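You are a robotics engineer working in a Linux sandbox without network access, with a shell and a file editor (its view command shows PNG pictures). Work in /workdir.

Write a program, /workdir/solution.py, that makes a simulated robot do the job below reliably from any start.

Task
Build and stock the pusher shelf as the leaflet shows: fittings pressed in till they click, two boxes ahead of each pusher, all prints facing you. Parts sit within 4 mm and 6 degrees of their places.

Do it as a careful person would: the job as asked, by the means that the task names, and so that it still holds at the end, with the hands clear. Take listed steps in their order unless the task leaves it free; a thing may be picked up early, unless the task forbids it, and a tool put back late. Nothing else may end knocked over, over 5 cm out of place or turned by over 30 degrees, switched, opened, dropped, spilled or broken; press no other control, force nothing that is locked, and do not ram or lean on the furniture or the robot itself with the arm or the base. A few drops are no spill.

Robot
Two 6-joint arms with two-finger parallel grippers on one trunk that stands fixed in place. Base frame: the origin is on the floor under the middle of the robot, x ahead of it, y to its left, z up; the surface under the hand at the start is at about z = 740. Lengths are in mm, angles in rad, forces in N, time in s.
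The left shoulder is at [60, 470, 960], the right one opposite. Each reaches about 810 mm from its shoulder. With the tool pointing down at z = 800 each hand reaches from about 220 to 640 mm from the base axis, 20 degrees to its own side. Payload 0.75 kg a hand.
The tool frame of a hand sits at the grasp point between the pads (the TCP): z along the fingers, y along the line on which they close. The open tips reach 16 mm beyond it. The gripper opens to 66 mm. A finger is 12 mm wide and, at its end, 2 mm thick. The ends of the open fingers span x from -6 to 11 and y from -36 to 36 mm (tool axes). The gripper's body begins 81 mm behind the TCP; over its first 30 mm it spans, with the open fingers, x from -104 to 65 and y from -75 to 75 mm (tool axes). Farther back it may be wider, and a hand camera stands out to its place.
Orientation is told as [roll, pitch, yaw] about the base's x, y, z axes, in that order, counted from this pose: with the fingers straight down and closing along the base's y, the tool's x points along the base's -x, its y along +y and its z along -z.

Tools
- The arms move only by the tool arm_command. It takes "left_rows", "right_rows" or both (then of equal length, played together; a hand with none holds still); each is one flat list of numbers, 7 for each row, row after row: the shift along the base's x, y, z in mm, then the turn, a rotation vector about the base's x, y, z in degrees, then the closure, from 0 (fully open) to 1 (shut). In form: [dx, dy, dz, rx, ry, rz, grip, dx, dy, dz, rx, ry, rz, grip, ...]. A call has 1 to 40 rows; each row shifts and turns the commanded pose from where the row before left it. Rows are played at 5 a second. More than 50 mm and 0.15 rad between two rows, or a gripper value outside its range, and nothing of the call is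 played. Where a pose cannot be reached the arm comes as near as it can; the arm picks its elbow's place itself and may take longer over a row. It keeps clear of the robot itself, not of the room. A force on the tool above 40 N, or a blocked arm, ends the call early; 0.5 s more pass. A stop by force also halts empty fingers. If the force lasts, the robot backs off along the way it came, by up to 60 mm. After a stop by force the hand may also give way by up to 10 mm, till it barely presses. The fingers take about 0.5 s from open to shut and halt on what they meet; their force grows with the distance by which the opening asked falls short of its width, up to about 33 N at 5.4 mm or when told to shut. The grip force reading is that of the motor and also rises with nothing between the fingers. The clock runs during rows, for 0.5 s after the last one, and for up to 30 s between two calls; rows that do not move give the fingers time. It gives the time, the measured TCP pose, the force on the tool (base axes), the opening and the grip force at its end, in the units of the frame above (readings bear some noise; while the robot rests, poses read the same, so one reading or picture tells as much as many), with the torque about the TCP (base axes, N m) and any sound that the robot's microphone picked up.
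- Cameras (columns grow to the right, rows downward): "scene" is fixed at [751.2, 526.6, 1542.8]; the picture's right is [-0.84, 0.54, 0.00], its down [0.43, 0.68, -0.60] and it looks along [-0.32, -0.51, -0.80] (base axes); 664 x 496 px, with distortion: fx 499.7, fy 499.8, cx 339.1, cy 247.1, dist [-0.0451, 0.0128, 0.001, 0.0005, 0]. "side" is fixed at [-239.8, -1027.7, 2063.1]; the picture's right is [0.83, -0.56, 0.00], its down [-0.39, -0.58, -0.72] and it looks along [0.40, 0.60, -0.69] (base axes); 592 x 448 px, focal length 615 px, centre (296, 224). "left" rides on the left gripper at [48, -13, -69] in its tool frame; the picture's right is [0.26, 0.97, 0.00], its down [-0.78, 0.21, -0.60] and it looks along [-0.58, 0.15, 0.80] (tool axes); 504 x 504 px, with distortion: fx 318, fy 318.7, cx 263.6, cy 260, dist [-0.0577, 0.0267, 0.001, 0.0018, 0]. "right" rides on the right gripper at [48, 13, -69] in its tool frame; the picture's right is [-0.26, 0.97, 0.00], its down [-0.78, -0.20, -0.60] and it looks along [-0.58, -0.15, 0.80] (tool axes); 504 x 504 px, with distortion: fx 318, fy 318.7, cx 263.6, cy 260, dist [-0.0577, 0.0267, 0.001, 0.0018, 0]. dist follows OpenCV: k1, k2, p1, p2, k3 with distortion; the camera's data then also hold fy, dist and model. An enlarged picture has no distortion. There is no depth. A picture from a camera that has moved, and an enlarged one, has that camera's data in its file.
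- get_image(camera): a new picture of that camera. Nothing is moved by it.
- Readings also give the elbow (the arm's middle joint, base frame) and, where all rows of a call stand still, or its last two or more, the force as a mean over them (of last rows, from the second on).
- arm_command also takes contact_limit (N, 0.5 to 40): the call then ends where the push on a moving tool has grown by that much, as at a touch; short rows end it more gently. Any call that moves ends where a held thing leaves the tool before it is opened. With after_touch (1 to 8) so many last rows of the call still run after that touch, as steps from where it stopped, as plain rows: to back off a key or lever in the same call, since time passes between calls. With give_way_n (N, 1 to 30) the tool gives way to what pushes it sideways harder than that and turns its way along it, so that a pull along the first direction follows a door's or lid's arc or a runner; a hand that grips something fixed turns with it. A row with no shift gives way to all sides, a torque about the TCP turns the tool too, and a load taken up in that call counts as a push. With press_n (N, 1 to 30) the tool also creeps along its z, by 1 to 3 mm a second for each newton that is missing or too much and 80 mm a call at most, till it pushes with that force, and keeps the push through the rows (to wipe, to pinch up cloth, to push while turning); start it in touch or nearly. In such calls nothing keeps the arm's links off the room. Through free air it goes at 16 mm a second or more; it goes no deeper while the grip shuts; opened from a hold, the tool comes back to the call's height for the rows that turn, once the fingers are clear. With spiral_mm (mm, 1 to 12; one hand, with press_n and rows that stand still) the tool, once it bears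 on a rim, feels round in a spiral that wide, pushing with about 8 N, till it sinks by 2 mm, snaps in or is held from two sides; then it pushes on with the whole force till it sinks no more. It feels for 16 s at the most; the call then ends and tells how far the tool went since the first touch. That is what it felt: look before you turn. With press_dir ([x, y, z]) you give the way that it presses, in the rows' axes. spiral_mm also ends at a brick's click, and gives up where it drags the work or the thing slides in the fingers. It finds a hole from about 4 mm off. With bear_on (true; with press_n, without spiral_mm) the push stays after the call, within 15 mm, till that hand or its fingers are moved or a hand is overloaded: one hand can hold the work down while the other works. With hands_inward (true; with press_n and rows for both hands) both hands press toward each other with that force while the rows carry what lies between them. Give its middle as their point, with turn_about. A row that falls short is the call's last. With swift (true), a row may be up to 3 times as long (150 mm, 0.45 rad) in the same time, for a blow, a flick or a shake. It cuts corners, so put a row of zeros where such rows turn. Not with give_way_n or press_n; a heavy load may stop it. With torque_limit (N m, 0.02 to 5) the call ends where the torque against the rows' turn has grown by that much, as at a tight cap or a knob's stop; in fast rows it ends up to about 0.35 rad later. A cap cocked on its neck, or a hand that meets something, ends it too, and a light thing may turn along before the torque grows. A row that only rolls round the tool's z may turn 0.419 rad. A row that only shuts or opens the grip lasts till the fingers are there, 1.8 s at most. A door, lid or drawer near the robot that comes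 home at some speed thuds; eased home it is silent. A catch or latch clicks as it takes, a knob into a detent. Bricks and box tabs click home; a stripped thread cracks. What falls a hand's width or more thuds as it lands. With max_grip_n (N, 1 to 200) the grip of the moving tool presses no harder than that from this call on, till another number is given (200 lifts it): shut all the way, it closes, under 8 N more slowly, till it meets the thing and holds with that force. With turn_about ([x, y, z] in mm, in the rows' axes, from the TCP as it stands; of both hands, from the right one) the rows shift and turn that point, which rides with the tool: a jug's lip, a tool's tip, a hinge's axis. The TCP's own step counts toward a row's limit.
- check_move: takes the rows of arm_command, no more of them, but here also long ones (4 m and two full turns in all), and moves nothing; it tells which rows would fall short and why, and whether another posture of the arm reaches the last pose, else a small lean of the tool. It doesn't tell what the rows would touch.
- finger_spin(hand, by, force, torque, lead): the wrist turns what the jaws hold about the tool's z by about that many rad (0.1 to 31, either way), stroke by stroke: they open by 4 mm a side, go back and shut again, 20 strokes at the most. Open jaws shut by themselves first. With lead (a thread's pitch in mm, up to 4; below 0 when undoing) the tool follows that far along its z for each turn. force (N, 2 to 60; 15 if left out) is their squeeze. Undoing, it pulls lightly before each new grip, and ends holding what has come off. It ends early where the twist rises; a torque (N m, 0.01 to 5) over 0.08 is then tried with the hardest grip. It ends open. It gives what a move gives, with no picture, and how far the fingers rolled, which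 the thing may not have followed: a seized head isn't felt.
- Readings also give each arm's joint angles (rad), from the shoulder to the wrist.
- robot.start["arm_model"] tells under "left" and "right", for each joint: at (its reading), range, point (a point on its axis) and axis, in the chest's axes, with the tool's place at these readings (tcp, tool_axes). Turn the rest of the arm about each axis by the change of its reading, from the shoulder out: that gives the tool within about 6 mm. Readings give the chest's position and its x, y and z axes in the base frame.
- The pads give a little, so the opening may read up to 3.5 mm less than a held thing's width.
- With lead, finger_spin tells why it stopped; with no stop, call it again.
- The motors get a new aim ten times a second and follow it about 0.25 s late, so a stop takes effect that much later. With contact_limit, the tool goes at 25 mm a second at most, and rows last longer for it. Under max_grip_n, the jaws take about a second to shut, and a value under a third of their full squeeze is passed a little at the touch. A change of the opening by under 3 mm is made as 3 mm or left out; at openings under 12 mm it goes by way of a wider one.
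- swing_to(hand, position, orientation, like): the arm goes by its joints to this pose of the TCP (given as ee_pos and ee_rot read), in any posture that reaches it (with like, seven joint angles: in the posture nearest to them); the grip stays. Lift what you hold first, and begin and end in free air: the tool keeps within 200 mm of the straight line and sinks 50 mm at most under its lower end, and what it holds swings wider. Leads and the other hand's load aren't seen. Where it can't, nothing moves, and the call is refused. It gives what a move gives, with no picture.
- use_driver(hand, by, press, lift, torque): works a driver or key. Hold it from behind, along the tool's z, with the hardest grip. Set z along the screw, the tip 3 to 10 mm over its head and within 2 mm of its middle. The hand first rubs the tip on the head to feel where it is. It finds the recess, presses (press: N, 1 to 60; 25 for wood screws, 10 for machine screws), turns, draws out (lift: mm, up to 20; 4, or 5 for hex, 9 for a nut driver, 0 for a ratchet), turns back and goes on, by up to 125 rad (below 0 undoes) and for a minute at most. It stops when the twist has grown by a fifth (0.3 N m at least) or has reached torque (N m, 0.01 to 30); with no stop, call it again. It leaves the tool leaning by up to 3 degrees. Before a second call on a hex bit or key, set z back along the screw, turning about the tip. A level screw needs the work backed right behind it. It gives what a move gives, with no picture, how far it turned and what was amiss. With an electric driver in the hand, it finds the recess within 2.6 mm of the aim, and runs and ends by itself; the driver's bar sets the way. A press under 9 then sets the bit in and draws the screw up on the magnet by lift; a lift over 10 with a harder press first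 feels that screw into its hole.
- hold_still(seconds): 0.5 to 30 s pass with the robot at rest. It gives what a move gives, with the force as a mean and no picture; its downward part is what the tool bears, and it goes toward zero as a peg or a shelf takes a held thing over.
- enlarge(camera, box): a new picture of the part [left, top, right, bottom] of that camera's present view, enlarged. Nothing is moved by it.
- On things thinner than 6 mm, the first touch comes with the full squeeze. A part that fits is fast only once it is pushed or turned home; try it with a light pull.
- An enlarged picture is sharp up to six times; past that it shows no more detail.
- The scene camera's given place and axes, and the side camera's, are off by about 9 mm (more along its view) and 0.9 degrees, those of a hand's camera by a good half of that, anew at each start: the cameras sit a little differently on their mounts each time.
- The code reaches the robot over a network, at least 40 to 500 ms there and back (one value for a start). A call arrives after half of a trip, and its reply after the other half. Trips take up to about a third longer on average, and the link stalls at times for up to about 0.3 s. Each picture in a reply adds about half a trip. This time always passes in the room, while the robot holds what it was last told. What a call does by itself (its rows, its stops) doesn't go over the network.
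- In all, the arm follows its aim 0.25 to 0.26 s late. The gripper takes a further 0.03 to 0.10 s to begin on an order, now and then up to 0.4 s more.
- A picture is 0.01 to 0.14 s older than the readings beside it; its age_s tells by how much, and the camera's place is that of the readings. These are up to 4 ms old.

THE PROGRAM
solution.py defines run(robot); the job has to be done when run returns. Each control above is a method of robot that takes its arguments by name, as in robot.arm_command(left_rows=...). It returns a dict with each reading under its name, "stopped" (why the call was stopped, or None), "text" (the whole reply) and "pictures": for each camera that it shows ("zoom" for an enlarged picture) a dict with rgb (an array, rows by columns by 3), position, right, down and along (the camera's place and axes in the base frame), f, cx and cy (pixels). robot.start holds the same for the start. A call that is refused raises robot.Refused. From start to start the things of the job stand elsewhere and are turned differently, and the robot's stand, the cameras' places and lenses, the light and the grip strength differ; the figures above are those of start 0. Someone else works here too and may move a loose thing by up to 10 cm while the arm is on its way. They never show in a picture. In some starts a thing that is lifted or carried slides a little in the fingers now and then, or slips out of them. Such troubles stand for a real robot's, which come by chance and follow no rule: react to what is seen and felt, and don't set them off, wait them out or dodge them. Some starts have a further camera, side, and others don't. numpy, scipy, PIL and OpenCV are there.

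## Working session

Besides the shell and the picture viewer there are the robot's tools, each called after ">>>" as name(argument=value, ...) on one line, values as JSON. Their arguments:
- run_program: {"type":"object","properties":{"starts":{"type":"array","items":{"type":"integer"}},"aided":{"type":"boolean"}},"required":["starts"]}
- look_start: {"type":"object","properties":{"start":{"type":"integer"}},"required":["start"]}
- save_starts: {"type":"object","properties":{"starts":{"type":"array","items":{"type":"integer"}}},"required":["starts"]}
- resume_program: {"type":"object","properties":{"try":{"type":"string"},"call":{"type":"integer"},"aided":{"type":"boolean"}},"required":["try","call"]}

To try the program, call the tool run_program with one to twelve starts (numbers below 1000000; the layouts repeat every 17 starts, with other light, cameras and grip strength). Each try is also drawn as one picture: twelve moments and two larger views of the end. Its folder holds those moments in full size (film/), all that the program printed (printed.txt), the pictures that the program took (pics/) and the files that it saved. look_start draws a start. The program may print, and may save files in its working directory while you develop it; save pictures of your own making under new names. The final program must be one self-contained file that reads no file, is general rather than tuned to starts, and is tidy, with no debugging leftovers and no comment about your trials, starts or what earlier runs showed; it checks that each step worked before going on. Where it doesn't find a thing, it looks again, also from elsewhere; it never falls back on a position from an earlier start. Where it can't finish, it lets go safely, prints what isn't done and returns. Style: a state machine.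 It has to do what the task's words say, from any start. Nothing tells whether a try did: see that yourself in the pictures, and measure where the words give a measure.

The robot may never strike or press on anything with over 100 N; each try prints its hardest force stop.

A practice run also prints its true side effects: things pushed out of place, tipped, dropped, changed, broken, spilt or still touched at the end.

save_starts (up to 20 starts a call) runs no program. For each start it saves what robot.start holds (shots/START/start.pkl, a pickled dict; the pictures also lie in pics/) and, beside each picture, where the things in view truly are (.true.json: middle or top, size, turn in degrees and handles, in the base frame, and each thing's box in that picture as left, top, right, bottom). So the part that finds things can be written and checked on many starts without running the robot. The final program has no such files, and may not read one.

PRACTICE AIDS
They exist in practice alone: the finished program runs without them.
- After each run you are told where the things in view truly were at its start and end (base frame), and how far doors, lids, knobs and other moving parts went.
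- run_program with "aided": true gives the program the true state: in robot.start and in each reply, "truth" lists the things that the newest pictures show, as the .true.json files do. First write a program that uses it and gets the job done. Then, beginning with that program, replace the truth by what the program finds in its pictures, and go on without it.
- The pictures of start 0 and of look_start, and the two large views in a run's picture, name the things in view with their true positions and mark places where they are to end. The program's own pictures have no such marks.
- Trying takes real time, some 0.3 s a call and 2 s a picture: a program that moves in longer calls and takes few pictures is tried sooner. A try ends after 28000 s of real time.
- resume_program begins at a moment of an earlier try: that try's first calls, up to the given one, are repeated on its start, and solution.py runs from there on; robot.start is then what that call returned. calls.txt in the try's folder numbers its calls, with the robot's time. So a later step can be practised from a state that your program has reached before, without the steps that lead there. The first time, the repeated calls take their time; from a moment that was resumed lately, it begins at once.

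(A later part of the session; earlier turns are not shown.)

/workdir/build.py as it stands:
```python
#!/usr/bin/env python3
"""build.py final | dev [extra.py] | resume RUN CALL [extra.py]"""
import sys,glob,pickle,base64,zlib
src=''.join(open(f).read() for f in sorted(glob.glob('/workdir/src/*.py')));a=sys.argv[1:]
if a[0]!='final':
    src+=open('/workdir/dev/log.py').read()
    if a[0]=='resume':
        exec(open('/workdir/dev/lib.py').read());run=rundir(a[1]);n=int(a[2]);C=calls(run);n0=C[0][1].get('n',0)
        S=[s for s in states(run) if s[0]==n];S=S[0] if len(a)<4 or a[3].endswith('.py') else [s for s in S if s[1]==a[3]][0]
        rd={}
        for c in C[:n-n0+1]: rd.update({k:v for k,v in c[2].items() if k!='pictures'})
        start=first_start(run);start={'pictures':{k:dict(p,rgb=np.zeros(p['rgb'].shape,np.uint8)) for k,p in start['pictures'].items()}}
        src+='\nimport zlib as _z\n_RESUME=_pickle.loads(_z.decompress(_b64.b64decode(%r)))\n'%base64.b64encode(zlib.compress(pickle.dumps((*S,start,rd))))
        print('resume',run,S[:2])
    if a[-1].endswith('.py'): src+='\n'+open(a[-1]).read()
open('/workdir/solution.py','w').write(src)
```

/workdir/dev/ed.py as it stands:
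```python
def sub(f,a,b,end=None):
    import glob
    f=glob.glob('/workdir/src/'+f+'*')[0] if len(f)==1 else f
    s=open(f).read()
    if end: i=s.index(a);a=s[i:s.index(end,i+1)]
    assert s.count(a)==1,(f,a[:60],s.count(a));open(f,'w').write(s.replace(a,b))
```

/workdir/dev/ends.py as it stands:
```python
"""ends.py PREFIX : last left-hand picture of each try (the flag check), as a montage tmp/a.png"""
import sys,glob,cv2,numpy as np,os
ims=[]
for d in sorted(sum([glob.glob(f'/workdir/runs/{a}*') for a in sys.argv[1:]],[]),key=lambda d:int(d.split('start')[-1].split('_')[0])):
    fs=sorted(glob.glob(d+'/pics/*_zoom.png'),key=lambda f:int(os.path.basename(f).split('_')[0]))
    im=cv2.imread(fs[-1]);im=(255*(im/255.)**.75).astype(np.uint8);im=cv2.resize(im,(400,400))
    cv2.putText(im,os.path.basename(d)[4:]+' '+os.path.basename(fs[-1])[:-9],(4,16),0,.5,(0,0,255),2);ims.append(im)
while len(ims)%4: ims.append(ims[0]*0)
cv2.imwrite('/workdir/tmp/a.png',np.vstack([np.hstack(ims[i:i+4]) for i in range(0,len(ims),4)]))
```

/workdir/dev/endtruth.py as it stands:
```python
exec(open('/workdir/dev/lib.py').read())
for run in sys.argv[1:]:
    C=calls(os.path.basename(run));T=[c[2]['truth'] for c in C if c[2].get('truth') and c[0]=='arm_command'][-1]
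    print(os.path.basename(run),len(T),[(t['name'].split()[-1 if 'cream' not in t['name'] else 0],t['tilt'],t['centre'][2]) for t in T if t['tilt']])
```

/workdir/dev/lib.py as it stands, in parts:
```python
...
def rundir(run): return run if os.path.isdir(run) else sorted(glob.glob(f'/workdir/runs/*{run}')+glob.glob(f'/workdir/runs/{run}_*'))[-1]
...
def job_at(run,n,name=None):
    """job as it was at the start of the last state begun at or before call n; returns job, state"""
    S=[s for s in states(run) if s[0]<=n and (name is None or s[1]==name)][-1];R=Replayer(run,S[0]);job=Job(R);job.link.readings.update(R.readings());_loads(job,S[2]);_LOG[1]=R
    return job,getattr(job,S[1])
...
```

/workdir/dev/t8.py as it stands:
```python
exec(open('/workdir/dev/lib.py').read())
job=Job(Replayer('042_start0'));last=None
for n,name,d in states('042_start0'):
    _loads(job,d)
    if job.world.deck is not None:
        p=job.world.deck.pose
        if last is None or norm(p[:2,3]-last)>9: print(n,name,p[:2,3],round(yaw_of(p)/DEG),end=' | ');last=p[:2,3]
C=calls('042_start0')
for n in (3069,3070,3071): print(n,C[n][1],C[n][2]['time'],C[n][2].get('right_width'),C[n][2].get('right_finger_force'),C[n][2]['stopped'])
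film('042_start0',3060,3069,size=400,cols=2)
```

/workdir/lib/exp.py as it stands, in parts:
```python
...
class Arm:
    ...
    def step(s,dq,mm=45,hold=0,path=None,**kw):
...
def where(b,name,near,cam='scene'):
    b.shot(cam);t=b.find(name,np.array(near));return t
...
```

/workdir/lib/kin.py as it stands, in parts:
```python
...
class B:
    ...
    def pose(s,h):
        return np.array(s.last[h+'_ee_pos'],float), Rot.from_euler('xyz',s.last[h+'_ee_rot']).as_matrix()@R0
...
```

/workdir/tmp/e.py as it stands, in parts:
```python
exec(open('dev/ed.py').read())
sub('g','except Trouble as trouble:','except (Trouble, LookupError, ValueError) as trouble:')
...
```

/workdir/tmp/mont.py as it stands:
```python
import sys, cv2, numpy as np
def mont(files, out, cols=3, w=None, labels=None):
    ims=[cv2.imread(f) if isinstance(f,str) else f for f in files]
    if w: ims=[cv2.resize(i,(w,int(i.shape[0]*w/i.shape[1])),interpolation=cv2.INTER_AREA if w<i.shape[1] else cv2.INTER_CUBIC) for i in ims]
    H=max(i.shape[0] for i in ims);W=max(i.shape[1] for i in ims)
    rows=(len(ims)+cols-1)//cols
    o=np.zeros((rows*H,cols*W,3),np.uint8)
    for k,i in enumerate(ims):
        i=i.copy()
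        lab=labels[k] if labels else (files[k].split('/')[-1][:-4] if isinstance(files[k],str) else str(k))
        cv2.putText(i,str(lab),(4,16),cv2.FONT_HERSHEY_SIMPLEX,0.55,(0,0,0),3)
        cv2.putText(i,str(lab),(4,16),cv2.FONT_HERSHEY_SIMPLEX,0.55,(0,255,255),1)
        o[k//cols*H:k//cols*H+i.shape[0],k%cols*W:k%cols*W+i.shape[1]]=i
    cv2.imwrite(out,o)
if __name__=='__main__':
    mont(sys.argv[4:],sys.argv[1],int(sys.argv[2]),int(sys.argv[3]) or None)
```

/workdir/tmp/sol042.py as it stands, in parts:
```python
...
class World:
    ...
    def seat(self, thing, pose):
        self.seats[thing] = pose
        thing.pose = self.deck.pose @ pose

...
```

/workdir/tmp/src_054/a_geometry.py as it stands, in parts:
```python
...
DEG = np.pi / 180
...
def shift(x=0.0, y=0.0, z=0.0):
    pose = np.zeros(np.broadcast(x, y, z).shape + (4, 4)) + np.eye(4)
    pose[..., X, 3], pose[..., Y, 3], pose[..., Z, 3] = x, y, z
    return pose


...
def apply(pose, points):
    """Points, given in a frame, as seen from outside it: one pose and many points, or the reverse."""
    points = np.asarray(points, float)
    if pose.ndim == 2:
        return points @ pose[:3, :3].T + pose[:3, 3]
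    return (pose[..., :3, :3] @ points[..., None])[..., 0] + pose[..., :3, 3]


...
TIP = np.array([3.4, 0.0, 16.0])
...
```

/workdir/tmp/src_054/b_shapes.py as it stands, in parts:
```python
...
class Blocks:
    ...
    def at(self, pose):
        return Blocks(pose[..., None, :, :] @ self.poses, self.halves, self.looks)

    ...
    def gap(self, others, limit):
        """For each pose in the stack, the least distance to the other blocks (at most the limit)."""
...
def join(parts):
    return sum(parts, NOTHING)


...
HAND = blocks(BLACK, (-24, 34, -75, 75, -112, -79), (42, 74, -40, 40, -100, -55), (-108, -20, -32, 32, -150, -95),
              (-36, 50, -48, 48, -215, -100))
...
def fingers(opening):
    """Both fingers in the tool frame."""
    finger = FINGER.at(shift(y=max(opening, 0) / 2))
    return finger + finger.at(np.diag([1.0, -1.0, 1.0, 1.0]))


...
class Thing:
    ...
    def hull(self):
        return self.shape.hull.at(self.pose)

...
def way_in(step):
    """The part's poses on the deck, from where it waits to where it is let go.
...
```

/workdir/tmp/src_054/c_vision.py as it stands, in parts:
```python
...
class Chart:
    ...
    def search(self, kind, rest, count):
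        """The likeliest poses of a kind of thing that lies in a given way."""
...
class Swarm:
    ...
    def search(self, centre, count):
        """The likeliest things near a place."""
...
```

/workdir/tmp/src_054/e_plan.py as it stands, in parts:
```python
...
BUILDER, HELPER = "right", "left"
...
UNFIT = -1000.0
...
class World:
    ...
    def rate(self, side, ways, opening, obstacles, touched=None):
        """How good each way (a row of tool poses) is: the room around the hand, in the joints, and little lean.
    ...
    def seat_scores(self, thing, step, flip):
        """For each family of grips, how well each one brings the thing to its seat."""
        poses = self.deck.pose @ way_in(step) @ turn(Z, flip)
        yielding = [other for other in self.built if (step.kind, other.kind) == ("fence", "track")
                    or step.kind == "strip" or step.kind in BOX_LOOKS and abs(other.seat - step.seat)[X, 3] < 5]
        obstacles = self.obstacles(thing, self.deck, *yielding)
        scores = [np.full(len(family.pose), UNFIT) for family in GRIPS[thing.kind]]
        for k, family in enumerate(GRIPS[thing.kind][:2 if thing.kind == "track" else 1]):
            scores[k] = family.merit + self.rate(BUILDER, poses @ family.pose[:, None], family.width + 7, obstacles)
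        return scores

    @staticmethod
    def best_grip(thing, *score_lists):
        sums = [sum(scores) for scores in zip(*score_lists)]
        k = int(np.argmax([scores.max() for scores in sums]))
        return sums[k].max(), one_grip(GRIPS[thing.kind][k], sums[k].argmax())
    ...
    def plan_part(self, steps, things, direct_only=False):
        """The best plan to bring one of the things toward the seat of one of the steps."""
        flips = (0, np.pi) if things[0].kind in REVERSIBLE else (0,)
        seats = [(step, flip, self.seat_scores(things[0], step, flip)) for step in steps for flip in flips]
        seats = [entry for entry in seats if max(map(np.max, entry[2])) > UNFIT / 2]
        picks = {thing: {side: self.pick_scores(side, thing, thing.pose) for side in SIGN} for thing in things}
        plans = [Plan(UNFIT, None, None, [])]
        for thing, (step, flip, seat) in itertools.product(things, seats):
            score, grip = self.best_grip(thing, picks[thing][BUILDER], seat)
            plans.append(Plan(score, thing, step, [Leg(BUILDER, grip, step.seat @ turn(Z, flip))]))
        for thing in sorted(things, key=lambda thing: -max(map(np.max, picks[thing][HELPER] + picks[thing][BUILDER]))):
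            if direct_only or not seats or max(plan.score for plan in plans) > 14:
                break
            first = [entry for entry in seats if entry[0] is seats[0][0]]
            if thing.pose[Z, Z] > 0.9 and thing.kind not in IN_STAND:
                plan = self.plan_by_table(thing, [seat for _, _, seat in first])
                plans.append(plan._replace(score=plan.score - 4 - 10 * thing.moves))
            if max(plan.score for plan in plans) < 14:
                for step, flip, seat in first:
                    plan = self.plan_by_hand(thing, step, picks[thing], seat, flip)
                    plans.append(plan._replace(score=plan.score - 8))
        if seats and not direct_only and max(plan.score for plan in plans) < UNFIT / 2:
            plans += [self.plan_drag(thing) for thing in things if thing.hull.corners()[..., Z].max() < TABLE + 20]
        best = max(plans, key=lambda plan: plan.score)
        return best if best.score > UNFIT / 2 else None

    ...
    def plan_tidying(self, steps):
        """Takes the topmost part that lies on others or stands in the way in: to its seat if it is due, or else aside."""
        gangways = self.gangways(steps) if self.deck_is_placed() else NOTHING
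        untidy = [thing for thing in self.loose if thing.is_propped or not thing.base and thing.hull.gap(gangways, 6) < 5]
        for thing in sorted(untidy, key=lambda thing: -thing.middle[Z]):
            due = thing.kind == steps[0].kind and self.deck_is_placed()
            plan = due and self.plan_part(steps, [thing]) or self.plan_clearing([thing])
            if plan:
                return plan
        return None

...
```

```bash
cd /workdir; export OMP_NUM_THREADS=1 OPENBLAS_NUM_THREADS=1; python3 - <<'E'
exec(open('dev/ed.py').read())
sub('e','''            scores[k] = family.merit + self.rate(BUILDER, poses @ family.pose[:, None], family.width + 7, obstacles)
        return scores
''','''            scores[k] = family.merit + self.rate(BUILDER, poses @ family.pose[:, None], family.width + 7, obstacles)
            if step.kind == "strip":
                tools, stock = shift(z=6) @ poses[-1] @ family.pose, join([other.hull for other in yielding])
                scores[k] += UNFIT * (fingers(family.width).at(tools).gap(stock, 2) < 1.5) + 0.6 * (HAND.at(tools).gap(stock, 13) - 13)
                scores[k] += UNFIT * (HAND.at(tools).gap(stock, 2) < 1.5)
        return scores
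''')
sub('e','''        for thing in sorted(things, key=lambda thing: -max(map(np.max, picks[thing][HELPER] + picks[thing][BUILDER]))):
            if direct_only or not seats or max(plan.score for plan in plans) > 14:''','''        for thing in sorted(things, key=lambda thing: -max(map(np.max, picks[thing][HELPER] + picks[thing][BUILDER]))):
            if direct_only or not seats or max(plan.score for plan in plans) > (5 if thing.base else 14):''')
sub('e','thing.hull.gap(gangways, 6) < 5]','thing.hull.gap(gangways, 11) < 10]')
E
cat > tmp/q5.py <<'E'
exec(open('/workdir/dev/lib.py').read())
import re
for run in sys.argv[1:]:
    run=os.path.basename(run);L=open(rundir(run)+'/log.txt').read()
    m=re.search(r'\[(\d+) t=\d+\] reach strip',L)
    if not m: continue
    job,_=job_at(run,int(m[1]),'choose');w=job.world;step=job.todo[0];th=[t for t in w.loose if t.kind=='strip']
    p=w.plan_part([step],th)
    g=p.legs[-1].grip
    tools=shift(z=6)@(w.deck.pose@way_in(step))[-1]@g.pose;near=join([t.hull for t in w.built])
    print(run,'score %.0f'%p.score,[l.side for l in p.legs],'x %.0f lean %.0f flip %d'%(apply(g.pose,TIP)[0],np.arctan2(g.pose[0,2],-g.pose[2,2])/DEG,np.sign(g.pose[1,1])),'f %.1f h %.1f'%(fingers(3).at(tools).gap(near,20),HAND.at(tools).gap(near,30)))
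E
python3 tmp/q5.py runs/05[034]*
```

```text
050_start66 score 26 ['right'] x 0 lean -15 flip 1 f 3.6 h 20.7
050_start67 score 28 ['right'] x 0 lean -15 flip 1 f 3.3 h 20.8
050_start68 score 33 ['right'] x 0 lean 0 flip -1 f 5.6 h 13.0
050_start69 score 16 ['right'] x 50 lean -15 flip 1 f 3.6 h 20.2
050_start70 score 33 ['right'] x 0 lean 0 flip -1 f 5.8 h 13.1
050_start71 score 29 ['right'] x 0 lean -7 flip 1 f 4.7 h 17.7
050_start73 score 13 ['right'] x 75 lean -15 flip 1 f 5.3 h 20.2
050_start74 score 26 ['right'] x 0 lean -15 flip 1 f 3.4 h 20.5
050_start78 score 32 ['right'] x 0 lean -7 flip 1 f 4.9 h 17.7
050_start81 score 30 ['right'] x 0 lean -7 flip 1 f 4.7 h 16.2
053_start100 score 26 ['right'] x 0 lean -15 flip 1 f 3.4 h 20.6
053_start101 score 29 ['right'] x 0 lean -7 flip 1 f 4.2 h 17.4
053_start102 score 33 ['right'] x 0 lean 0 flip -1 f 6.1 h 13.0
053_start103 score 17 ['right'] x 50 lean -15 flip 1 f 3.5 h 20.3
053_start104 score 33 ['right'] x 0 lean 0 flip -1 f 5.3 h 12.7
053_start105 score 30 ['right'] x 0 lean -7 flip 1 f 4.7 h 17.7
053_start106 score 32 ['right'] x 0 lean 0 flip 1 f 5.9 h 13.3
053_start95 score 32 ['right'] x 0 lean 0 flip -1 f 5.9 h 12.6
053_start96 score 27 ['right'] x 0 lean -15 flip 1 f 3.6 h 20.8
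053_start97 score 25 ['right'] x 0 lean -15 flip 1 f 3.3 h 20.3
053_start98 score 30 ['right'] x 0 lean 0 flip -1 f 5.9 h 12.7
053_start99 score 16 ['right'] x 50 lean -23 flip 1 f 3.1 h 21.9
054_start107 score 13 ['right'] x 75 lean -15 flip 1 f 5.2 h 20.1
054_start108 score 26 ['right'] x 0 lean -15 flip 1 f 3.5 h 20.6
054_start109 score 27 ['right'] x 0 lean -15 flip 1 f 3.8 h 20.8
054_start110 score 23 ['right'] x 0 lean -15 flip 1 f 3.6 h 20.8
054_start111 score 19 ['right'] x 25 lean -15 flip 1 f 3.2 h 20.5
054_start112 score 32 ['right'] x 0 lean -7 flip 1 f 4.9 h 17.7
054_start113 score 28 ['right'] x 0 lean -7 flip 1 f 4.7 h 17.4
054_start114 score 24 ['right'] x 0 lean -15 flip 1 f 3.5 h 20.4
054_start115 score 31 ['right'] x 0 lean 0 flip -1 f 5.8 h 12.7
054_start116 score 16 ['right'] x 50 lean -15 flip 1 f 3.6 h 20.2
054_start117 score 26 ['right'] x 0 lean -15 flip 1 f 3.7 h 20.8
054_start118 score 29 ['right'] x 0 lean -7 flip 1 f 4.2 h 17.2
```

```bash
cd /workdir; export OMP_NUM_THREADS=1 OPENBLAS_NUM_THREADS=1; python3 - <<'E'
exec(open('dev/ed.py').read())
sub('e','''                scores[k] += UNFIT * (fingers(family.width).at(tools).gap(stock, 2) < 1.5) + 0.6 * (HAND.at(tools).gap(stock, 13) - 13)
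                scores[k] += UNFIT * (HAND.at(tools).gap(stock, 2) < 1.5)
''','''                room = HAND.at(tools).gap(stock, 13)
                clear = np.minimum(room, fingers(family.width).at(tools).gap(stock, 2)) > 1.5
                scores[k] += np.where(clear, 0.6 * (room - 13), UNFIT)
''')
sub('e','''        """For each family of grips, how well each one brings the thing to its seat."""
''','''        """For each family of grips, how well each one brings the thing to its seat; at the strip's there is least room."""
''')
E
python3 tmp/q5.py runs/054*107 runs/054*116; cat tmp/t8.py; ./build.py resume 054_start107 938 choose tmp/t8.py
```

```text
054_start107 score 13 ['right'] x 75 lean -15 flip 1 f 5.2 h 20.1
054_start116 score 16 ['right'] x 50 lean -15 flip 1 f 3.6 h 20.2
def _STOP(job):
    job.TROUBLES=12
resume /workdir/runs/054_start107 (938, 'choose')
```

>>> resume_program(try="054_start107", call=938, aided=true)

```text
start 107: the program ran to its end; ended at 2067 s after 83 calls; force stops 0; side effects: none; picture: runs/055_start107/film.png
truly, at the start (base frame, mm): pusher shelf deck middle [584.0, 56.0, 748.0], turned -88.0 degrees; eye cream box middle [406.0, 319.0, 781.0], turned -19.0 degrees; eye cream box middle [438.0, -94.0, 781.0], turned -5.0 degrees; neck cream box middle [772.0, 390.0, 781.0], turned -71.0 degrees; neck cream box middle [414.0, -194.0, 781.0], turned 5.0 degrees; hand cream box middle [317.0, 232.0, 781.0], turned -101.0 degrees; hand cream box middle [401.0, -279.0, 781.0], turned -153.0 degrees; price strip middle [394.0, 131.0, 764.0], turned -96.0 degrees; lane divider middle [630.0, 243.0, 745.0], turned -99.0 degrees; lane divider middle [571.0, 367.0, 745.0], turned 18.0 degrees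; lane divider middle [439.0, 440.0, 745.0], turned -68.0 degrees; lane divider middle [324.0, 392.0, 745.0], turned -175.0 degrees; front fence middle [434.0, 127.0, 771.0], turned -96.0 degrees; pusher track middle [598.0, -103.0, 750.0], turned -95.0 degrees; pusher track middle [552.0, -171.0, 750.0], turned -87.0 degrees; pusher track middle [571.0, -254.0, 750.0], turned 61.0 degrees
truly, at the end (base frame, mm): pusher shelf deck middle [577.0, -187.0, 748.0], turned -91.0 degrees; eye cream box middle [526.0, -116.0, 801.0], turned -91.0 degrees; eye cream box middle [554.0, -116.0, 801.0], turned -91.0 degrees; neck cream box middle [525.0, -174.0, 801.0], turned -91.0 degrees; neck cream box middle [553.0, -172.0, 801.0], turned -91.0 degrees; hand cream box middle [523.0, -229.0, 801.0], turned -92.0 degrees; hand cream box middle [551.0, -231.0, 801.0], turned -92.0 degrees; price strip middle [496.0, -171.0, 764.0], turned -91.0 degrees; lane divider middle [584.0, -258.0, 773.0], turned -92.0 degrees; lane divider middle [587.0, -146.0, 773.0], turned 89.0 degrees; lane divider middle [588.0, -90.0, 773.0], turned 89.0 degrees; lane divider middle [586.0, -202.0, 773.0], turned -91.0 degrees; front fence middle [509.0, -172.0, 773.0], turned -91.0 degrees; pusher track middle [586.0, -174.0, 762.0], turned -91.0 degrees; pusher track middle [585.0, -230.0, 762.0], turned -92.0 degrees; pusher track middle [588.0, -118.0, 762.0], turned -91.0 degrees
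The price strip is in.
The flag is in.
The shelf is built and stocked.
```

```bash
cd /workdir; export OMP_NUM_THREADS=1 OPENBLAS_NUM_THREADS=1; python3 dev/brief.py 055_start107 | cut -c1-250; python3 dev/endtruth.py runs/055*; python3 dev/ends.py 055; cat dev/tplan.py | head -60
```

```text
[938 t=0] reach strip price strip score 13 [(right, 3, 15)] 950:pick 952:insert 956:fit_in 974:check 979:press_home 986:check
[991 t=2000] reach flag flag score 23 [(right, 10, 0)] 999:pick 1001:insert 1005:fit_in SNAP 1019:park 1021:report
END 1021 2066.9 cpu 14 MB 140
055_start107 16 [('strip', 4, 764.0)]
exec(open('/workdir/dev/lib.py').read())
class DArm:
    def __init__(s,side): s.side=side;s.load=None;s.joints=HOME[side];s.width=66;s.mount=Arm(Link(FakeRobot(first_start("042_start2"))),side).mount
    blocks=Arm.blocks
def world(st):
    w=World({s:DArm(s) for s in SIGN});T=[t for t in map(true_thing,truths(st))]
    f=[t for t in T if t.kind=='fence'][0];w.stand=Thing('stand',f.pose@invert(IN_STAND['fence']));w.deck=[t for t in T if t.kind=='deck'][0]
    T+=[w.stand,Thing('flag',w.stand.pose@IN_STAND['flag'])]
    c=np.concatenate([t.hull.corners().reshape(-1,3) for t in T])[:,:2];w.bounds=np.array([c.min(0)-[0,15],c.max(0)])
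    T.append(Thing('leaflet',on_table(max(w.stand.pose[0,3]+35+330,w.deck.hull.corners()[...,0].max()+60),w.deck.pose[1,3],-np.pi/2)));w.things=T
    for t in T:
        if t.kind in IN_STAND: t.put_on(w.stand,IN_STAND[t.kind])
    for k in BOX_LOOKS:
        if sum(t.kind==k for t in T)<2: print('missing',k)
    return w
def lean(T): return round(np.arccos(-T[2,2].clip(-1,1))/DEG)
def simulate(st):
    w=world(st%100);w.random=np.random.default_rng(st//100)
    if st>=100:
        for t in w.things:
            if not t.base: t.pose=slid(t.pose,w.random.normal(0,(1.5,1.5,.01)))
        w.set_local_poses({})
    todo=list(STEPS);out=[];t0=time.time()
    for it in range(45):
        if not todo: break
        steps=[s for s in todo if s.stage==todo[0].stage];things=[t for t in w.loose if t.kind==steps[0].kind]
        if not things: todo=todo[len(steps):];continue
        try: p=w.plan_tidying(steps) or (w.plan_part(steps,things) if w.deck_is_placed() else w.plan_deck([s for s in todo if s.kind=="track"]))
        except Trouble as e: out.append(str(e));break
        if not p: out.append('FAIL '+(steps[0].name if w.deck_is_placed() else 'deck'));break
        L=p.legs
        if p.thing is w.deck:
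            out.append('DECK%s(%d,%d,%d)'%(L[0].side[0]+'%d:%d'%(L[0].grip.width,lean(L[0].grip.pose)),*L[0].target[-1][:2,3],yaw_of(L[0].target[-1])/DEG));w.deck.pose=slid(L[0].target[-1],w.random.normal(0,(4,4,.02))*(st>=100));w.set_local_poses({})
        elif L[0].grip.width==0: out.append('DRAG%s%d'%(L[0].side[0],lean(p.thing.pose@L[0].grip.pose)));p.thing.pose=L[0].target[-1]
        elif p.step is None: out.append('%s>%s%d'%(p.thing.kind[:2],L[0].side[0],p.score));p.thing.pose=slid(L[0].target,w.random.normal(0,(1.5,1.5,.01))*(st>=100));p.thing.moves+=1
        else:
            out.append('%s%s%d/%d'%(p.thing.kind[:2],'H'*(len(L)-1)+('p' if p.thing.kind=='track' and L[-1].grip.width<9 else ''),p.score,lean(w.deck.pose@L[-1].target@L[-1].grip.pose)))
            for o in w.built:
                if o.kind==p.thing.kind and o.kind in BOX_LOOKS: o.put_on(w.deck,shift(y=28)@o.seat)
            p.thing.put_on(w.deck,L[-1].target);todo.remove(p.step)
            if p.thing.kind in('track','strip','flag'):
                g=w.touch(BUILDER,p.thing,(0,0,9.4 if p.thing.kind=='track' else 36 if p.thing.kind=='strip' else 86));out[-1]+='t%d'%lean(p.thing.pose@g.pose) if g.merit>-500 else 'NOTOUCH'
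    print(st,'%.0fs'%(time.time()-t0),*out,flush=True)
    return w,todo
if __name__=='__main__':
    import multiprocessing as mp
    def f(st): return top(simulate(st)[0].things)
    S=list(eval(sys.argv[1]));mont(mp.Pool(2).map(f,S,1),'/workdir/tmp/a.png',4,labels=list(map(str,S)))
```

```bash
cd /workdir; export OMP_NUM_THREADS=1 OPENBLAS_NUM_THREADS=1; python3 dev/brief.py 054_start110 0 480 | cut -c1-230 | head -50; (time python3 dev/tplan.py "range(17)") 2>&1 | cut -c1-400
```

```text
 0:calibrate 14:survey
[64 t=106] reach track None score 23 [(right, 30, 15)] 72:pick 74:set_down
[82 t=164] reach track None score 28 [(right, 30, 8)] 91:pick 93:set_down
[100 t=197] reach purple None score 35 [(right, 28, 0)] 111:pick 113:set_down THUD !!set_down the purple has left the right hand 115:recover 117:search
[125 t=241] reach track None score 34 [(right, 30, 0)] 133:pick 135:set_down
[142 t=279] reach orange None score 35 [(right, 28, 0)] 149:pick 151:set_down
[158 t=304] reach deck None score -5 [(left, 9.5, 15)] 170:slide_deck
[187 t=336] reach deck None score -3 [(left, 41, 15)] 198:slide_deck
[213 t=365] reach deck None score -3 [(left, 9.5, 23)] 224:slide_deck
[243 t=399] reach deck None score -4 [(left, 8.2, 8)] 254:slide_deck
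[271 t=435] reach deck None score -5 [(left, 9.5, 15)] 284:slide_deck
[301 t=469] reach deck None score 1 [(right, 41, 45)] 309:slide_deck
[326 t=504] reach deck None score -0 [(right, 41, 30)] 338:slide_deck
[349 t=536] reach deck None score -1 [(right, 41, 30)] 358:slide_deck
[369 t=561] reach deck None score -2 [(right, 41, 23)] 378:slide_deck
[391 t=591] reach deck None score -0 [(right, 41, 23)] 401:slide_deck
[418 t=621] reach deck None score 7 [(right, 41, 15)] 427:slide_deck
[440 t=653] reach deck None score 8 [(right, 41, 15)] 448:slide_deck !!slide_deck the deck does not come to its place 448:recover 451:search
[459 t=683] reach deck None score 9 [(right, 36.5, 15)] 468:slide_deck
0 7s tr>r27 te>r34 DECKr41:23(476,-90,-90) tr33/0t0 tr30/0t5 tr24/15t10 di>l19 di27/15 diH15/23 diH16/15 DRAGl40 diH19/0 fe34/0 te31/8 te>l22 te26/15 pu34/0 pu>l20 pu24/23 or34/0 or>l23 or27/15 st32/0t50 fl26/0t0
1 9s tr>r20 or>r30 tr>r21 te>r34 tr>r31 DECKl41:15(501,24,-88) DECKr41:23(500,-105,-90) tr33/0t0 tr29/0t5 tr20/8t15 di>l19 di34/0 diH14/23 diH17/15 DRAGl35 diH18/8 fe17/15 te30/8 te>l26 te30/8 pu34/0 pu>l30 pu34/0 or34/0 or>l27 or34/0 st16/15t50 fl24/0t0
2 7s tr>r34 tr>r12 DECKr36:0(564,-88,-94) DECKr41:0(524,-120,-90) tr32/0t0 tr27/0t5 trp15/8t20 di>l18 di33/0 diH14/23 di>l22 di31/8 di>l15 di27/15 fe34/0 te29/8 te>l16 te29/8 pu34/0 pu>l30 pu34/0 or34/0 or>l30 or34/0 st32/0t50 fl26/0t0
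3 6s tr>r33 DECKl41:15(531,19,-90) DECKr41:30(488,-90,-90) tr33/0t0 tr29/0t5 tr19/15t20 di>l18 di29/15 diH14/23 diH16/15 diH20/0 fe29/15 te>l24 te28/15 te>r26 te30/8 pu34/0 pu>l26 pu30/8 or34/0 or>l30 or34/0 st30/8NOTOUCH fl26/0t0
4 6s tr>r34 tr>r28 DECKr41:15(560,-165,-89) tr31/0t10 tr28/8t10 trp15/0t20 di>l20 di33/0 diH15/23 di>l23 di31/8 DRAGl15 diH9/15 fe32/0 te29/8 te>l25 te29/8 pu34/0 pu>l30 pu34/0 or34/0 or>l30 or34/0 st32/0NOTOUCH fl26/0t0
5 7s tr>r17 tr>r30 pu>r34 tr>r32 DECKl41:23(582,20,-88) DECKl41:45(580,-14,-88) DECKr36:15(572,-180,-90) tr31/0t10 tr24/0t10 trp15/0t20 diH15/23 diH18/23 diH14/15 diH18/8 fe15/23 te28/8 te>l25 te29/8 pu34/0 pu>l10 pu34/0 or34/0 or>l30 or34/0 st16/23t50 fl23/0t0
6 6s tr>r26 tr>r32 tr>r34 DECKr36:15(548,-150,-90) tr31/0t10 tr28/8t5 tr21/15t20 di>l20 di33/0 di>l20 di31/8 diH14/30 diH10/23 fe24/23 te29/8 te>l24 te28/15 pu34/0 pu>l26 pu30/8 or34/0 or>l26 or30/8 st26/15t50 fl26/0t0
7 9s tr>r34 tr>r26 pu>r34 DECKl41:0(488,60,-85) DECKl41:15(457,-16,-88) DECKr41:0(440,-60,-90) tr34/0t0 tr30/0t5 trp16/8t15 diH14/23 diH17/15 diH20/0 diH17/0 fe28/15 te31/8 te>l23 te31/8 pu34/0 pu>l24 pu34/0 or34/0 or>l24 or34/0 st27/15NOTOUCH fl26/0t0
9 6s tr>r16 tr>r12 tr>r33 DECKl41:38(560,28,-90) DECKr36:38(582,-183,-90) tr30/0t10 tr21/8t10 tr17/15t20 diH15/23 diH18/23 diH14/15 DRAGl20 diH18/8 fe17/15 te28/15 te>l24 te28/15 pu33/0 pu>l29 pu33/0 or34/0 or25/23 st21/15t50 fl25/0t0
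8 15s tr>r23 tr>r27 or>r34 te>r34 tr>r22 DECKl9:15(590,32,-3) DECKl9:30(596,-12,-3) DECKr25:8(620,-195,-76) DECKr41:15(596,-210,-90) tr29/0t10 trp18/0t10 tr17/15t20 diH15/23 diH18/23 di>l24 di31/8 diH15/15 fe20/15 te28/15 te>l24 te28/15 pu34/0 pu30/8 or34/0 or>l30 or34/0 st23/15t50 fl26/0t0
10 12s tr>r20 pu>r34 tr>r34 DECKr25:8(512,-60,-66) DECKr41:15(488,-90,-89) tr33/0t0 tr29/0t5 trp15/8t20 diH14/23 diH17/15 diH19/0 DRAGl20 diH19/0 fe33/0 te30/8 te>l21 te25/15 pu34/0 pu>l19 pu23/23 or34/0 or>l22 or26/15 st32/0NOTOUCH fl26/0t0
11 8s tr>r34 tr>r33 DECKr9:8(536,-15,-160) DECKr36:0(536,-15,-104) DECKr41:15(500,-105,-89) tr33/0t0 tr29/0t5 tr18/8t15 diH14/23 di>l23 di31/0 diH17/15 diH14/15 fe27/15 te28/15 te>l26 te30/8 pu34/0 pu>l30 pu34/0 or34/0 or>l30 or34/0 st27/8t50 fl26/0t0
13 6s te>r34 tr>r24 tr>r30 DECKl41:38(484,-68,-90) DECKr41:0(476,-90,-90) tr33/0t0 tr30/0t5 tr18/8t10 di>l20 di34/0 di>l20 di31/8 diH10/23 diH12/23 fe31/8 te30/8 te>l20 te24/15 pu34/0 pu>l23 pu27/15 or34/0 or>l22 or26/15 st30/8t50 fl26/0t0
12 8s tr>r30 tr>r33 DECKr9:15(536,-45,-161) DECKr36:0(536,-45,-94) DECKr41:8(500,-105,-89) tr33/0t0 tr28/0t5 tr17/8t15 diH14/23 diH18/23 diH16/8 diH13/15 fe21/15 te30/8 te>l20 te24/23 pu34/0 pu>l20 pu24/23 or34/0 or>l22 or34/0 st24/15t50 fl26/0t0
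15 6s pu>r34 tr>r17 tr>r24 tr>r29 DECKl41:30(545,15,-94) DECKr36:15(536,-135,-90) tr32/0t0 tr27/0t5 tr19/15t15 diH14/23 di>l23 di29/8 diH18/23 di>l24 di28/15 fe24/23 te29/8 te>l20 te24/15 pu34/0 pu>l20 pu24/23 or34/0 or>l21 or25/15 st25/15t50 fl26/0t0
16 6s tr>r27 tr>r25 DECKr41:15(488,-90,-89) tr32/0t0 tr29/0t5 tr>r19 tr23/15t20 di>l18 di34/0 di>l18 di32/8 diH14/23 diH17/15 fe28/15 te30/8 te>l21 te25/15 pu34/0 pu>l20 pu24/23 or34/0 or>l19 or23/23 st28/8t50 fl26/0t0
14 22s tr>r21 tr>r28 te>r34 tr>r24 DECKl41:30(599,34,-146) DECKl41:45(598,-10,-146) DECKl41:45(597,-44,-146) DECKr9:23(596,-90,-127) DECKr36:15(548,-150,-90) tr31/0t10 tr25/8t5 tr18/15t20 di>l19 di27/15 diH15/23 diH14/15 diH15/8 fe15/23 te29/8 te>l21 te25/23 or>r34 pu34/0 pu>l25 pu34/0 or34/0 or>l24 or34/0 st16/15t50 fl24/15t0

real	1m18.262s
user	2m17.119s
sys	0m7.696s
```

View /workdir/runs/055_start107/film.png

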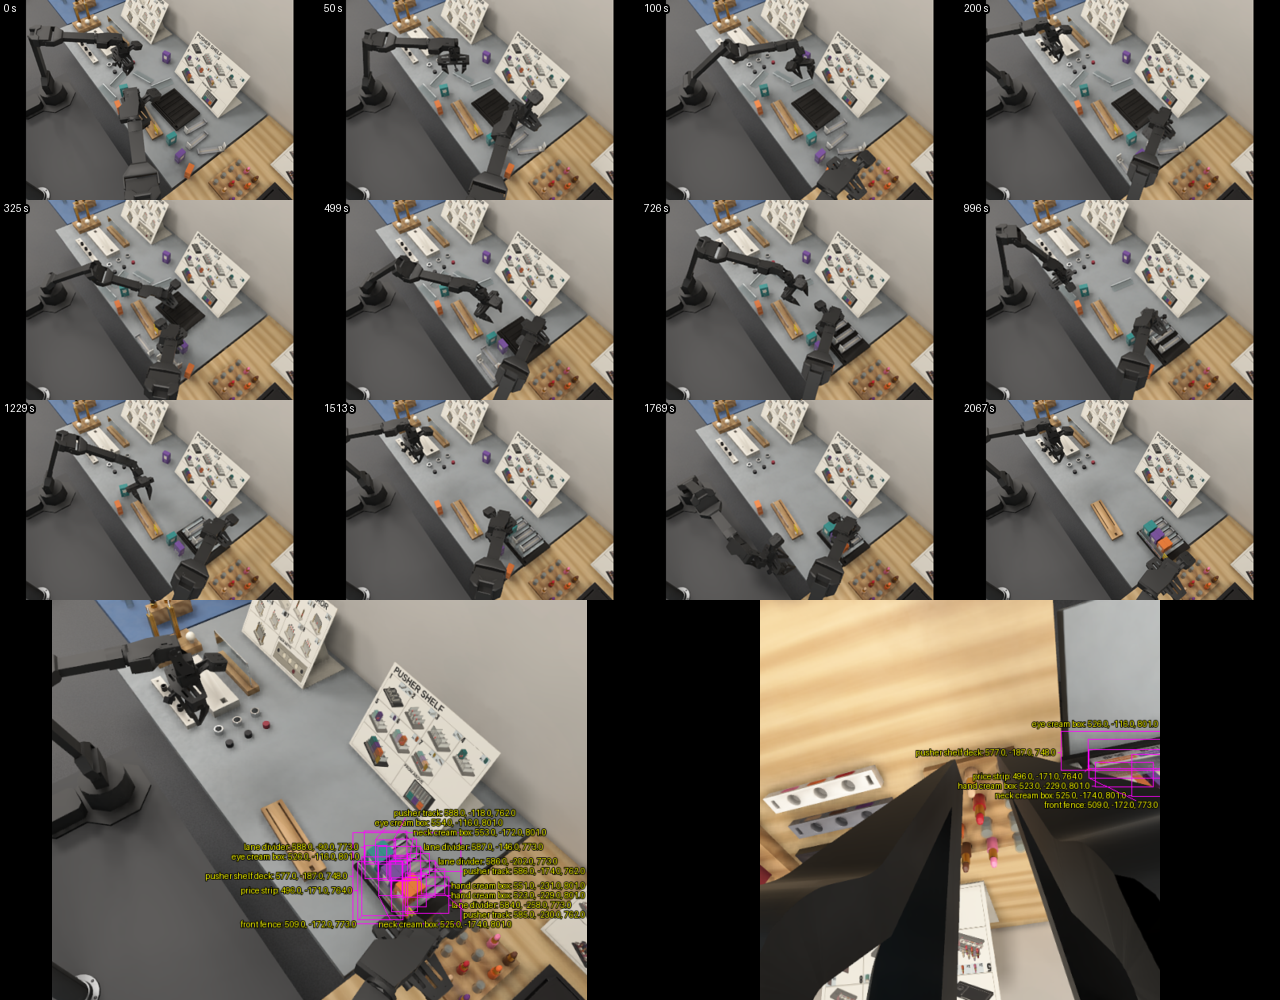

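```bash
cd /workdir; export OMP_NUM_THREADS=1 OPENBLAS_NUM_THREADS=1; for r in 053 054; do echo == $r; cat runs/${r}_*/printed.txt | grep -v "is in\.$" | sed 's/(left|right)//' | sort | uniq -c | sort -rn | cut -c1-170; done; for r in runs/05[34]_*; do echo -n "$(basename $r):$(grep -c Trouble $r/printed.txt) "; done; cat dev/descents.py | head -30
```

```text
== 053
     12 The shelf is built and stocked.
      2 Trouble: the left arm cannot reach that far
      1 Trouble: the track has left the right hand
      1 Trouble: the stand and the boxes are not all to be seen
      1 Trouble: the right hand has missed the orange
      1 Trouble: the right arm was stopped: stopped in row 8 (right hand): the force on the tool passed its limit at 40 N (the readings are from after the stop); the comm
      1 Trouble: the right arm has no free way
      1 Trouble: the fence does not go in
      1 Trouble: the divider has left the left hand
== 054
     11 The shelf is built and stocked.
      6 Trouble: there is no way to go on with the price strip
      2 Trouble: the price strip does not go in
      2 Trouble: the first teal box stands on something
      1 Trouble: the track is not where it was
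      1 Trouble: the right arm was stopped: stopped in row 9 (right hand): the force on the tool passed its limit at 40 N (the readings are from after the stop); the comm
      1 Trouble: the right arm was stopped: stopped in row 8 (right hand): the force on the tool passed its limit at 43 N (the readings are from after the stop); the comm
      1 Trouble: the right arm was stopped: stopped in row 8 (right hand): the force on the tool passed its limit at 42 N (the readings are from after the stop); the comm
      1 Trouble: the purple has left the right hand
      1 Trouble: the fence has been moved
      1 Trouble: the deck has been moved
      1 Trouble: the deck does not come to its place
      1 Not done: price strip, flag
053_start100:0 053_start101:0 053_start102:2 053_start103:1 053_start104:0 053_start105:0 053_start106:0 053_start95:1 053_start96:1 053_start97:1 053_start98:1 053_start99:2 054_start107:12 054_start108:0 054_start109:0 054_start110:2 054_start111:2 054_start112:0 054_start113:1 054_start114:0 054_start115:0 054_start116:1 054_start117:0 054_start118:0 """descents.py OUT RUN... : replays fit_in states; believed offset before each descent, after it and after the press"""
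exec(open('/workdir/dev/lib.py').read())
out=[];go=Arm.go_straight;pr=Arm.press
for run in sys.argv[2:]:
    C=calls(run);S=states(run)
    for s in S:
        if s[1]!='fit_in': continue
        R=Replayer.__new__(Replayer);R.C=C;R.n0=0;R.n=s[0];R.start=C[0][2];R.t=0
        job=Job(R);job.link.readings.update(R.readings());_loads(job,s[2]);_LOG[1]=R
        th=job.plan.thing;T=job.plan.legs[0].target;rec=[];off=lambda:difference(T,job.world.on_deck(th))
        def g(a,goal,stride=20.0,free=True):
            if stride==3.0:
                rec.append(dict(run=run,n=R.n,kind=th.kind,name=job.plan.step.name,before=off(),out=unit((invert(job.world.deck.pose)[:2,:2])@(th.middle-SHOULDER['right'])[:2]),lean=np.arccos(-a.tool[2,2])/DEG))
                go(a,goal,stride,free);rec[-1]['after']=off()
            else: go(a,goal,stride,free)
        def p(a,*k):
            c=job.link.clicks;pr(a,*k)
            if rec and 'pressed' not in rec[-1]: rec[-1].update(pressed=off(),click=job.link.clicks>c)
        Arm.go_straight=g;Arm.press=p
        try: job.fit_in()
        except (Trouble,StopIteration) as e: print(run,s[0],e)
        out+=rec
pickle.dump(out,open(sys.argv[1],'wb'))
```

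```bash
cd /workdir; cat dev/log.py; sed -n 1,40p src/a_geometry.py
```

```text
import pickle as _pickle, time as _time, traceback as _tb, io as _io, base64 as _b64, sys as _sys
np.set_printoptions(suppress=True, precision=1, linewidth=200)
class _P(_pickle.Pickler):
    def persistent_id(s, o):
        if isinstance(o, type) and globals().get(o.__name__) is o and o.__name__ not in ('Counter',): return 'c:' + o.__name__
        if isinstance(o, Link): return 'link'
        if isinstance(o, Shape): return 's:' + [k for k, v in SHAPES.items() if v is o][0]
def _dumps(job):
    f = _io.BytesIO(); _P(f).dump(dict(job.__dict__, clicks=job.link.clicks)); return f.getvalue()
def _loads(job, data):
    class U(_pickle.Unpickler):
        def persistent_load(s, i): return job.link if i == 'link' else globals()[i[2:]] if i[0] == 'c' else SHAPES[i[2:]]
    job.__dict__.update(U(_io.BytesIO(data)).load()); job.link.clicks = job.__dict__.pop('clicks')
    job.__dict__.setdefault('lost', {}); job.eyes.__dict__.setdefault('misses', Counter()); job.world.__dict__.setdefault('setbacks', 0)
class _Logger:
    def __init__(s, robot, n=0):
        s.r = robot; s.start = robot.start; s.Refused = robot.Refused; s.n = n; s.f = open('calls.pkl', 'wb'); s.t = 0
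        s.put(('start', {'n': n}, robot.start))
    def put(s, item):
        name, kw, r = item; r = dict(r)
        if 'pictures' in r:
            r['pictures'] = {k: dict(p, rgb=cv2.imencode('.png', p['rgb'])[1]) for k, p in r['pictures'].items() if name in ('start', 'get_image', 'enlarge')}
        _pickle.dump((name, kw, r), s.f); s.f.flush()
    def __getattr__(s, name):
        def f(**kw):
            r = getattr(s.r, name)(**kw); s.n += 1; s.put((name, kw, r)); s.t = r.get('time', s.t)
            if r.get('heard'): _say('      heard', r['heard'])
            return r
        return f
_LOG = [None, None]
def _say(*a, **k):
    if _LOG[0]: print(*a, **k, file=_LOG[0], flush=True)
def _wrap(cls, name, before=None, after=None):
    inner = getattr(cls, name)
    def f(s, *a, **kw):
        t = _time.process_time(); b = before and before(s, *a, **kw)
        try: r = inner(s, *a, **kw)
        except Trouble as e:
            if cls is Job: _say('  TROUBLE in', name, e)
            raise
        except Exception:
            if cls is Job: _say('  TROUBLE in', name, 'CRASH', _tb.format_exc()); print('CRASH in', name)
            raise
        if after: after(s, r, b, _time.process_time() - t, *a, **kw)
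        return r
    f.__name__ = name; setattr(cls, name, f)
def _n(): return getattr(_LOG[1], 'n', 0)
def _state(name):
    def before(job):
        p = job.plan; d = ''
        if name == 'reach': d = '%s %s score %.0f at %s legs %s' % (p.thing.kind, p.step and p.step.name, p.score, p.thing.middle, [(l.side, l.grip.width, round(float(np.arccos(-l.grip.pose[2, 2].clip(-1, 1)) / DEG))) for l in p.legs])
        if name == 'slide_deck': d = '%s grip %s %s lean %.0f ' % (p.legs[0].side, p.legs[0].grip.width, apply(p.legs[0].grip.pose, TIP), np.arccos(-p.legs[0].grip.pose[2, 2]) / DEG) + ' -> '.join('%.0f,%.0f,%.0f' % (*q[:2, 3], yaw_of(q) / DEG) for q in p.legs[0].target[[0, -1]])
        _say('[%d t=%.0f] %s %s' % (_n(), getattr(_LOG[1], 't', 0), name, d))
        if isinstance(_LOG[1], _Logger):
            with open('states.pkl', 'ab') as f: _pickle.dump((_n(), name, _dumps(job)), f)
    def after(job, r, b, t):
        if name == 'survey':
            for th in job.world.things: _say('    ', th.kind, th.middle, round(yaw_of(th.pose) / DEG), 'UNREAD' * (th in job.unread))
            _say('     offsets', [a.offsets / DEG for a in job.arms.values()], 'cpu %.0f' % t)
    _wrap(Job, name, before, after)
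for _s in 'calibrate survey choose reach pick drag slide_deck hand_over set_down insert fit_in stock press_home check give_up step_done search recover read_box review inspect report park'.split():
    if hasattr(Job, _s): _state(_s)
def _m0(e, views, fr, reaches, steady=None):
    return {t: t.pose for t in fr}
def _m1(e, r, b, t, views, fr, reaches, steady=None):
    first = next(iter(fr)); held = [a for a in e.arms.values() if a.load]
    d = difference(b[first], first.pose)
    if reaches[0] == 40 and _JOB:
        side, grip, poses = _JOB[0].plan.legs[0]; arm = e.arms[side]; deck = e.world.deck
        return _say('    %d stroke %.0f,%.0f,%.0f z%.1f lead %.0f tips %s w %.1f F %s Tz %s sh %.2f' % (_n(), *deck.pose[:2, 3], yaw_of(deck.pose) / DEG, deck.pose[2, 3] - TABLE, yaw_of(invert(deck.pose) @ arm.tool @ invert(grip.pose)) / DEG, apply(invert(deck.pose) @ arm.tool, TIP) - apply(grip.pose, TIP), arm.width, arm.reading('contact_force'), arm.reading('torque')[2], r[deck]))
    if reaches is FAR: return _say('      try %d' % (100 * r[first]), d[:3], end='')
    _say('    %d measure %s d=%s' % (_n(), ' '.join('%s%d' % (k.kind[:2], 100 * v) for k, v in r.items()), d * [1, 1, 1, 57, 57, 57]), 'drift', *[((e.arms[v.side].offsets - e.arms[v.side].usual_offsets) * 1e3).round().astype(int) for v in views],
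         *['hand %s' % (difference(np.eye(4), shift(*-TIP) @ a.load.pose @ a.load.grip.pose @ shift(*TIP)) * [1, 1, 1, 57, 57, 57]) for a in held], '%.1fs' % t)
_wrap(Eyes, 'measure', _m0, _m1)
_wrap(Job, 'sight', None, lambda j, r, b, t, th, *a, **k: _say('      sight', difference(j.plan.legs[-1].target, r) * [1, 1, 1, 57, 57, 57]))
_wrap(Arm, 'home_in', lambda s, *a, **k: _n(), lambda s, r, b, t, *a, **k: _say('    %d home_in %d moves left %s' % (_n(), _n() - b, r)))
_wrap(Arm, 'push', None, lambda s, r, b, t, *a, **k: _say('    %d push F %s tip %s' % (_n(), s.reading('contact_force'), apply(s.tool, TIP))))
_wrap(Arm, 'ease', None, lambda s, r, b, t, *a, **k: _say('    %d ease F %s tip %s' % (_n(), s.reading('contact_force'), apply(s.tool, TIP))))
_wrap(Arm, 'take_weight', None, lambda s, r, b, t, *a, **k: _say('    %d take_weight %s F %s' % (_n(), s.burden * 1e3, s.reading('contact_force'))))
_wrap(Arm, 'touch_down', None, lambda s, r, b, t, *a, **k: _say('    %d touch_down F %s tip %s' % (_n(), s.reading('contact_force'), apply(s.tool, TIP))))
_wrap(Arm, 'take', None, lambda s, r, b, t, *a, **k: _say('    %d take width %.1f tip %s' % (_n(), s.width, apply(s.tool, TIP))))
_RESUME = None
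_JOB = []
_STOP = None
def _one_thread():
    import ctypes
    cv2.setNumThreads(1)
        for f in ('scipy_openblas_set_num_threads64_', 'scipy_openblas_set_num_threads'):
            try: getattr(ctypes.CDLL(p), f)(1)
            except Exception: pass
def run(robot):
    try: _one_thread()
    except Exception as e: print(e)
    _LOG[0] = open('log.txt', 'w'); _LOG[1] = _Logger(robot, _RESUME[0] if _RESUME else 0)
    job = Job(_LOG[1]); state = None; _JOB.append(job)
    if _STOP: _STOP(job)
    if _RESUME:
        job.link.readings.update(_RESUME[4]); _LOG[1].start = _RESUME[3]; job.link.readings.update(robot.start)
        _loads(job, _RESUME[2]); state = getattr(job, _RESUME[1])
    try: job.run(state)
    except Exception: _say(_tb.format_exc()); print(_tb.format_exc()[-600:])
    import resource; _say('END', _n(), _LOG[1].t, 'cpu %.0f' % _time.process_time(), 'MB', resource.getrusage(0).ru_maxrss >> 10)
"""Builds and stocks the pusher shelf.

The hand cameras are first calibrated on the fingers and the joints on the shelf deck.  All things are
kept as sets of blocks, which serve to find them in pictures and to keep the arms clear of them.  The
right arm builds; the left arm brings what lies on its side and watches each part go in.  The steps are
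the states of the class Job, at the end of the file.

Lengths are in mm and angles in rad.  A pose is a 4 x 4 matrix; most functions take stacks of them.
In a thing's own frame X runs to its right, Y to its back and Z up from its underside.
"""
import copy
import itertools
from collections import Counter, namedtuple

import cv2
import numpy as np
from scipy.ndimage import gaussian_filter1d
from scipy.optimize import least_squares
from scipy.spatial.distance import cdist
from scipy.spatial.transform import Rotation

DEG = np.pi / 180
X, Y, Z = 0, 1, 2
TABLE = 740.0


class Trouble(Exception):
    """A step did not work out as planned."""


# ---------------------------------------------------------------------------------------------- geometry

def shift(x=0.0, y=0.0, z=0.0):
    pose = np.zeros(np.broadcast(x, y, z).shape + (4, 4)) + np.eye(4)
    pose[..., X, 3], pose[..., Y, 3], pose[..., Z, 3] = x, y, z
    return pose


def turn(axis, angle):
    pose = np.zeros(np.shape(angle) + (4, 4)) + np.eye(4)
```

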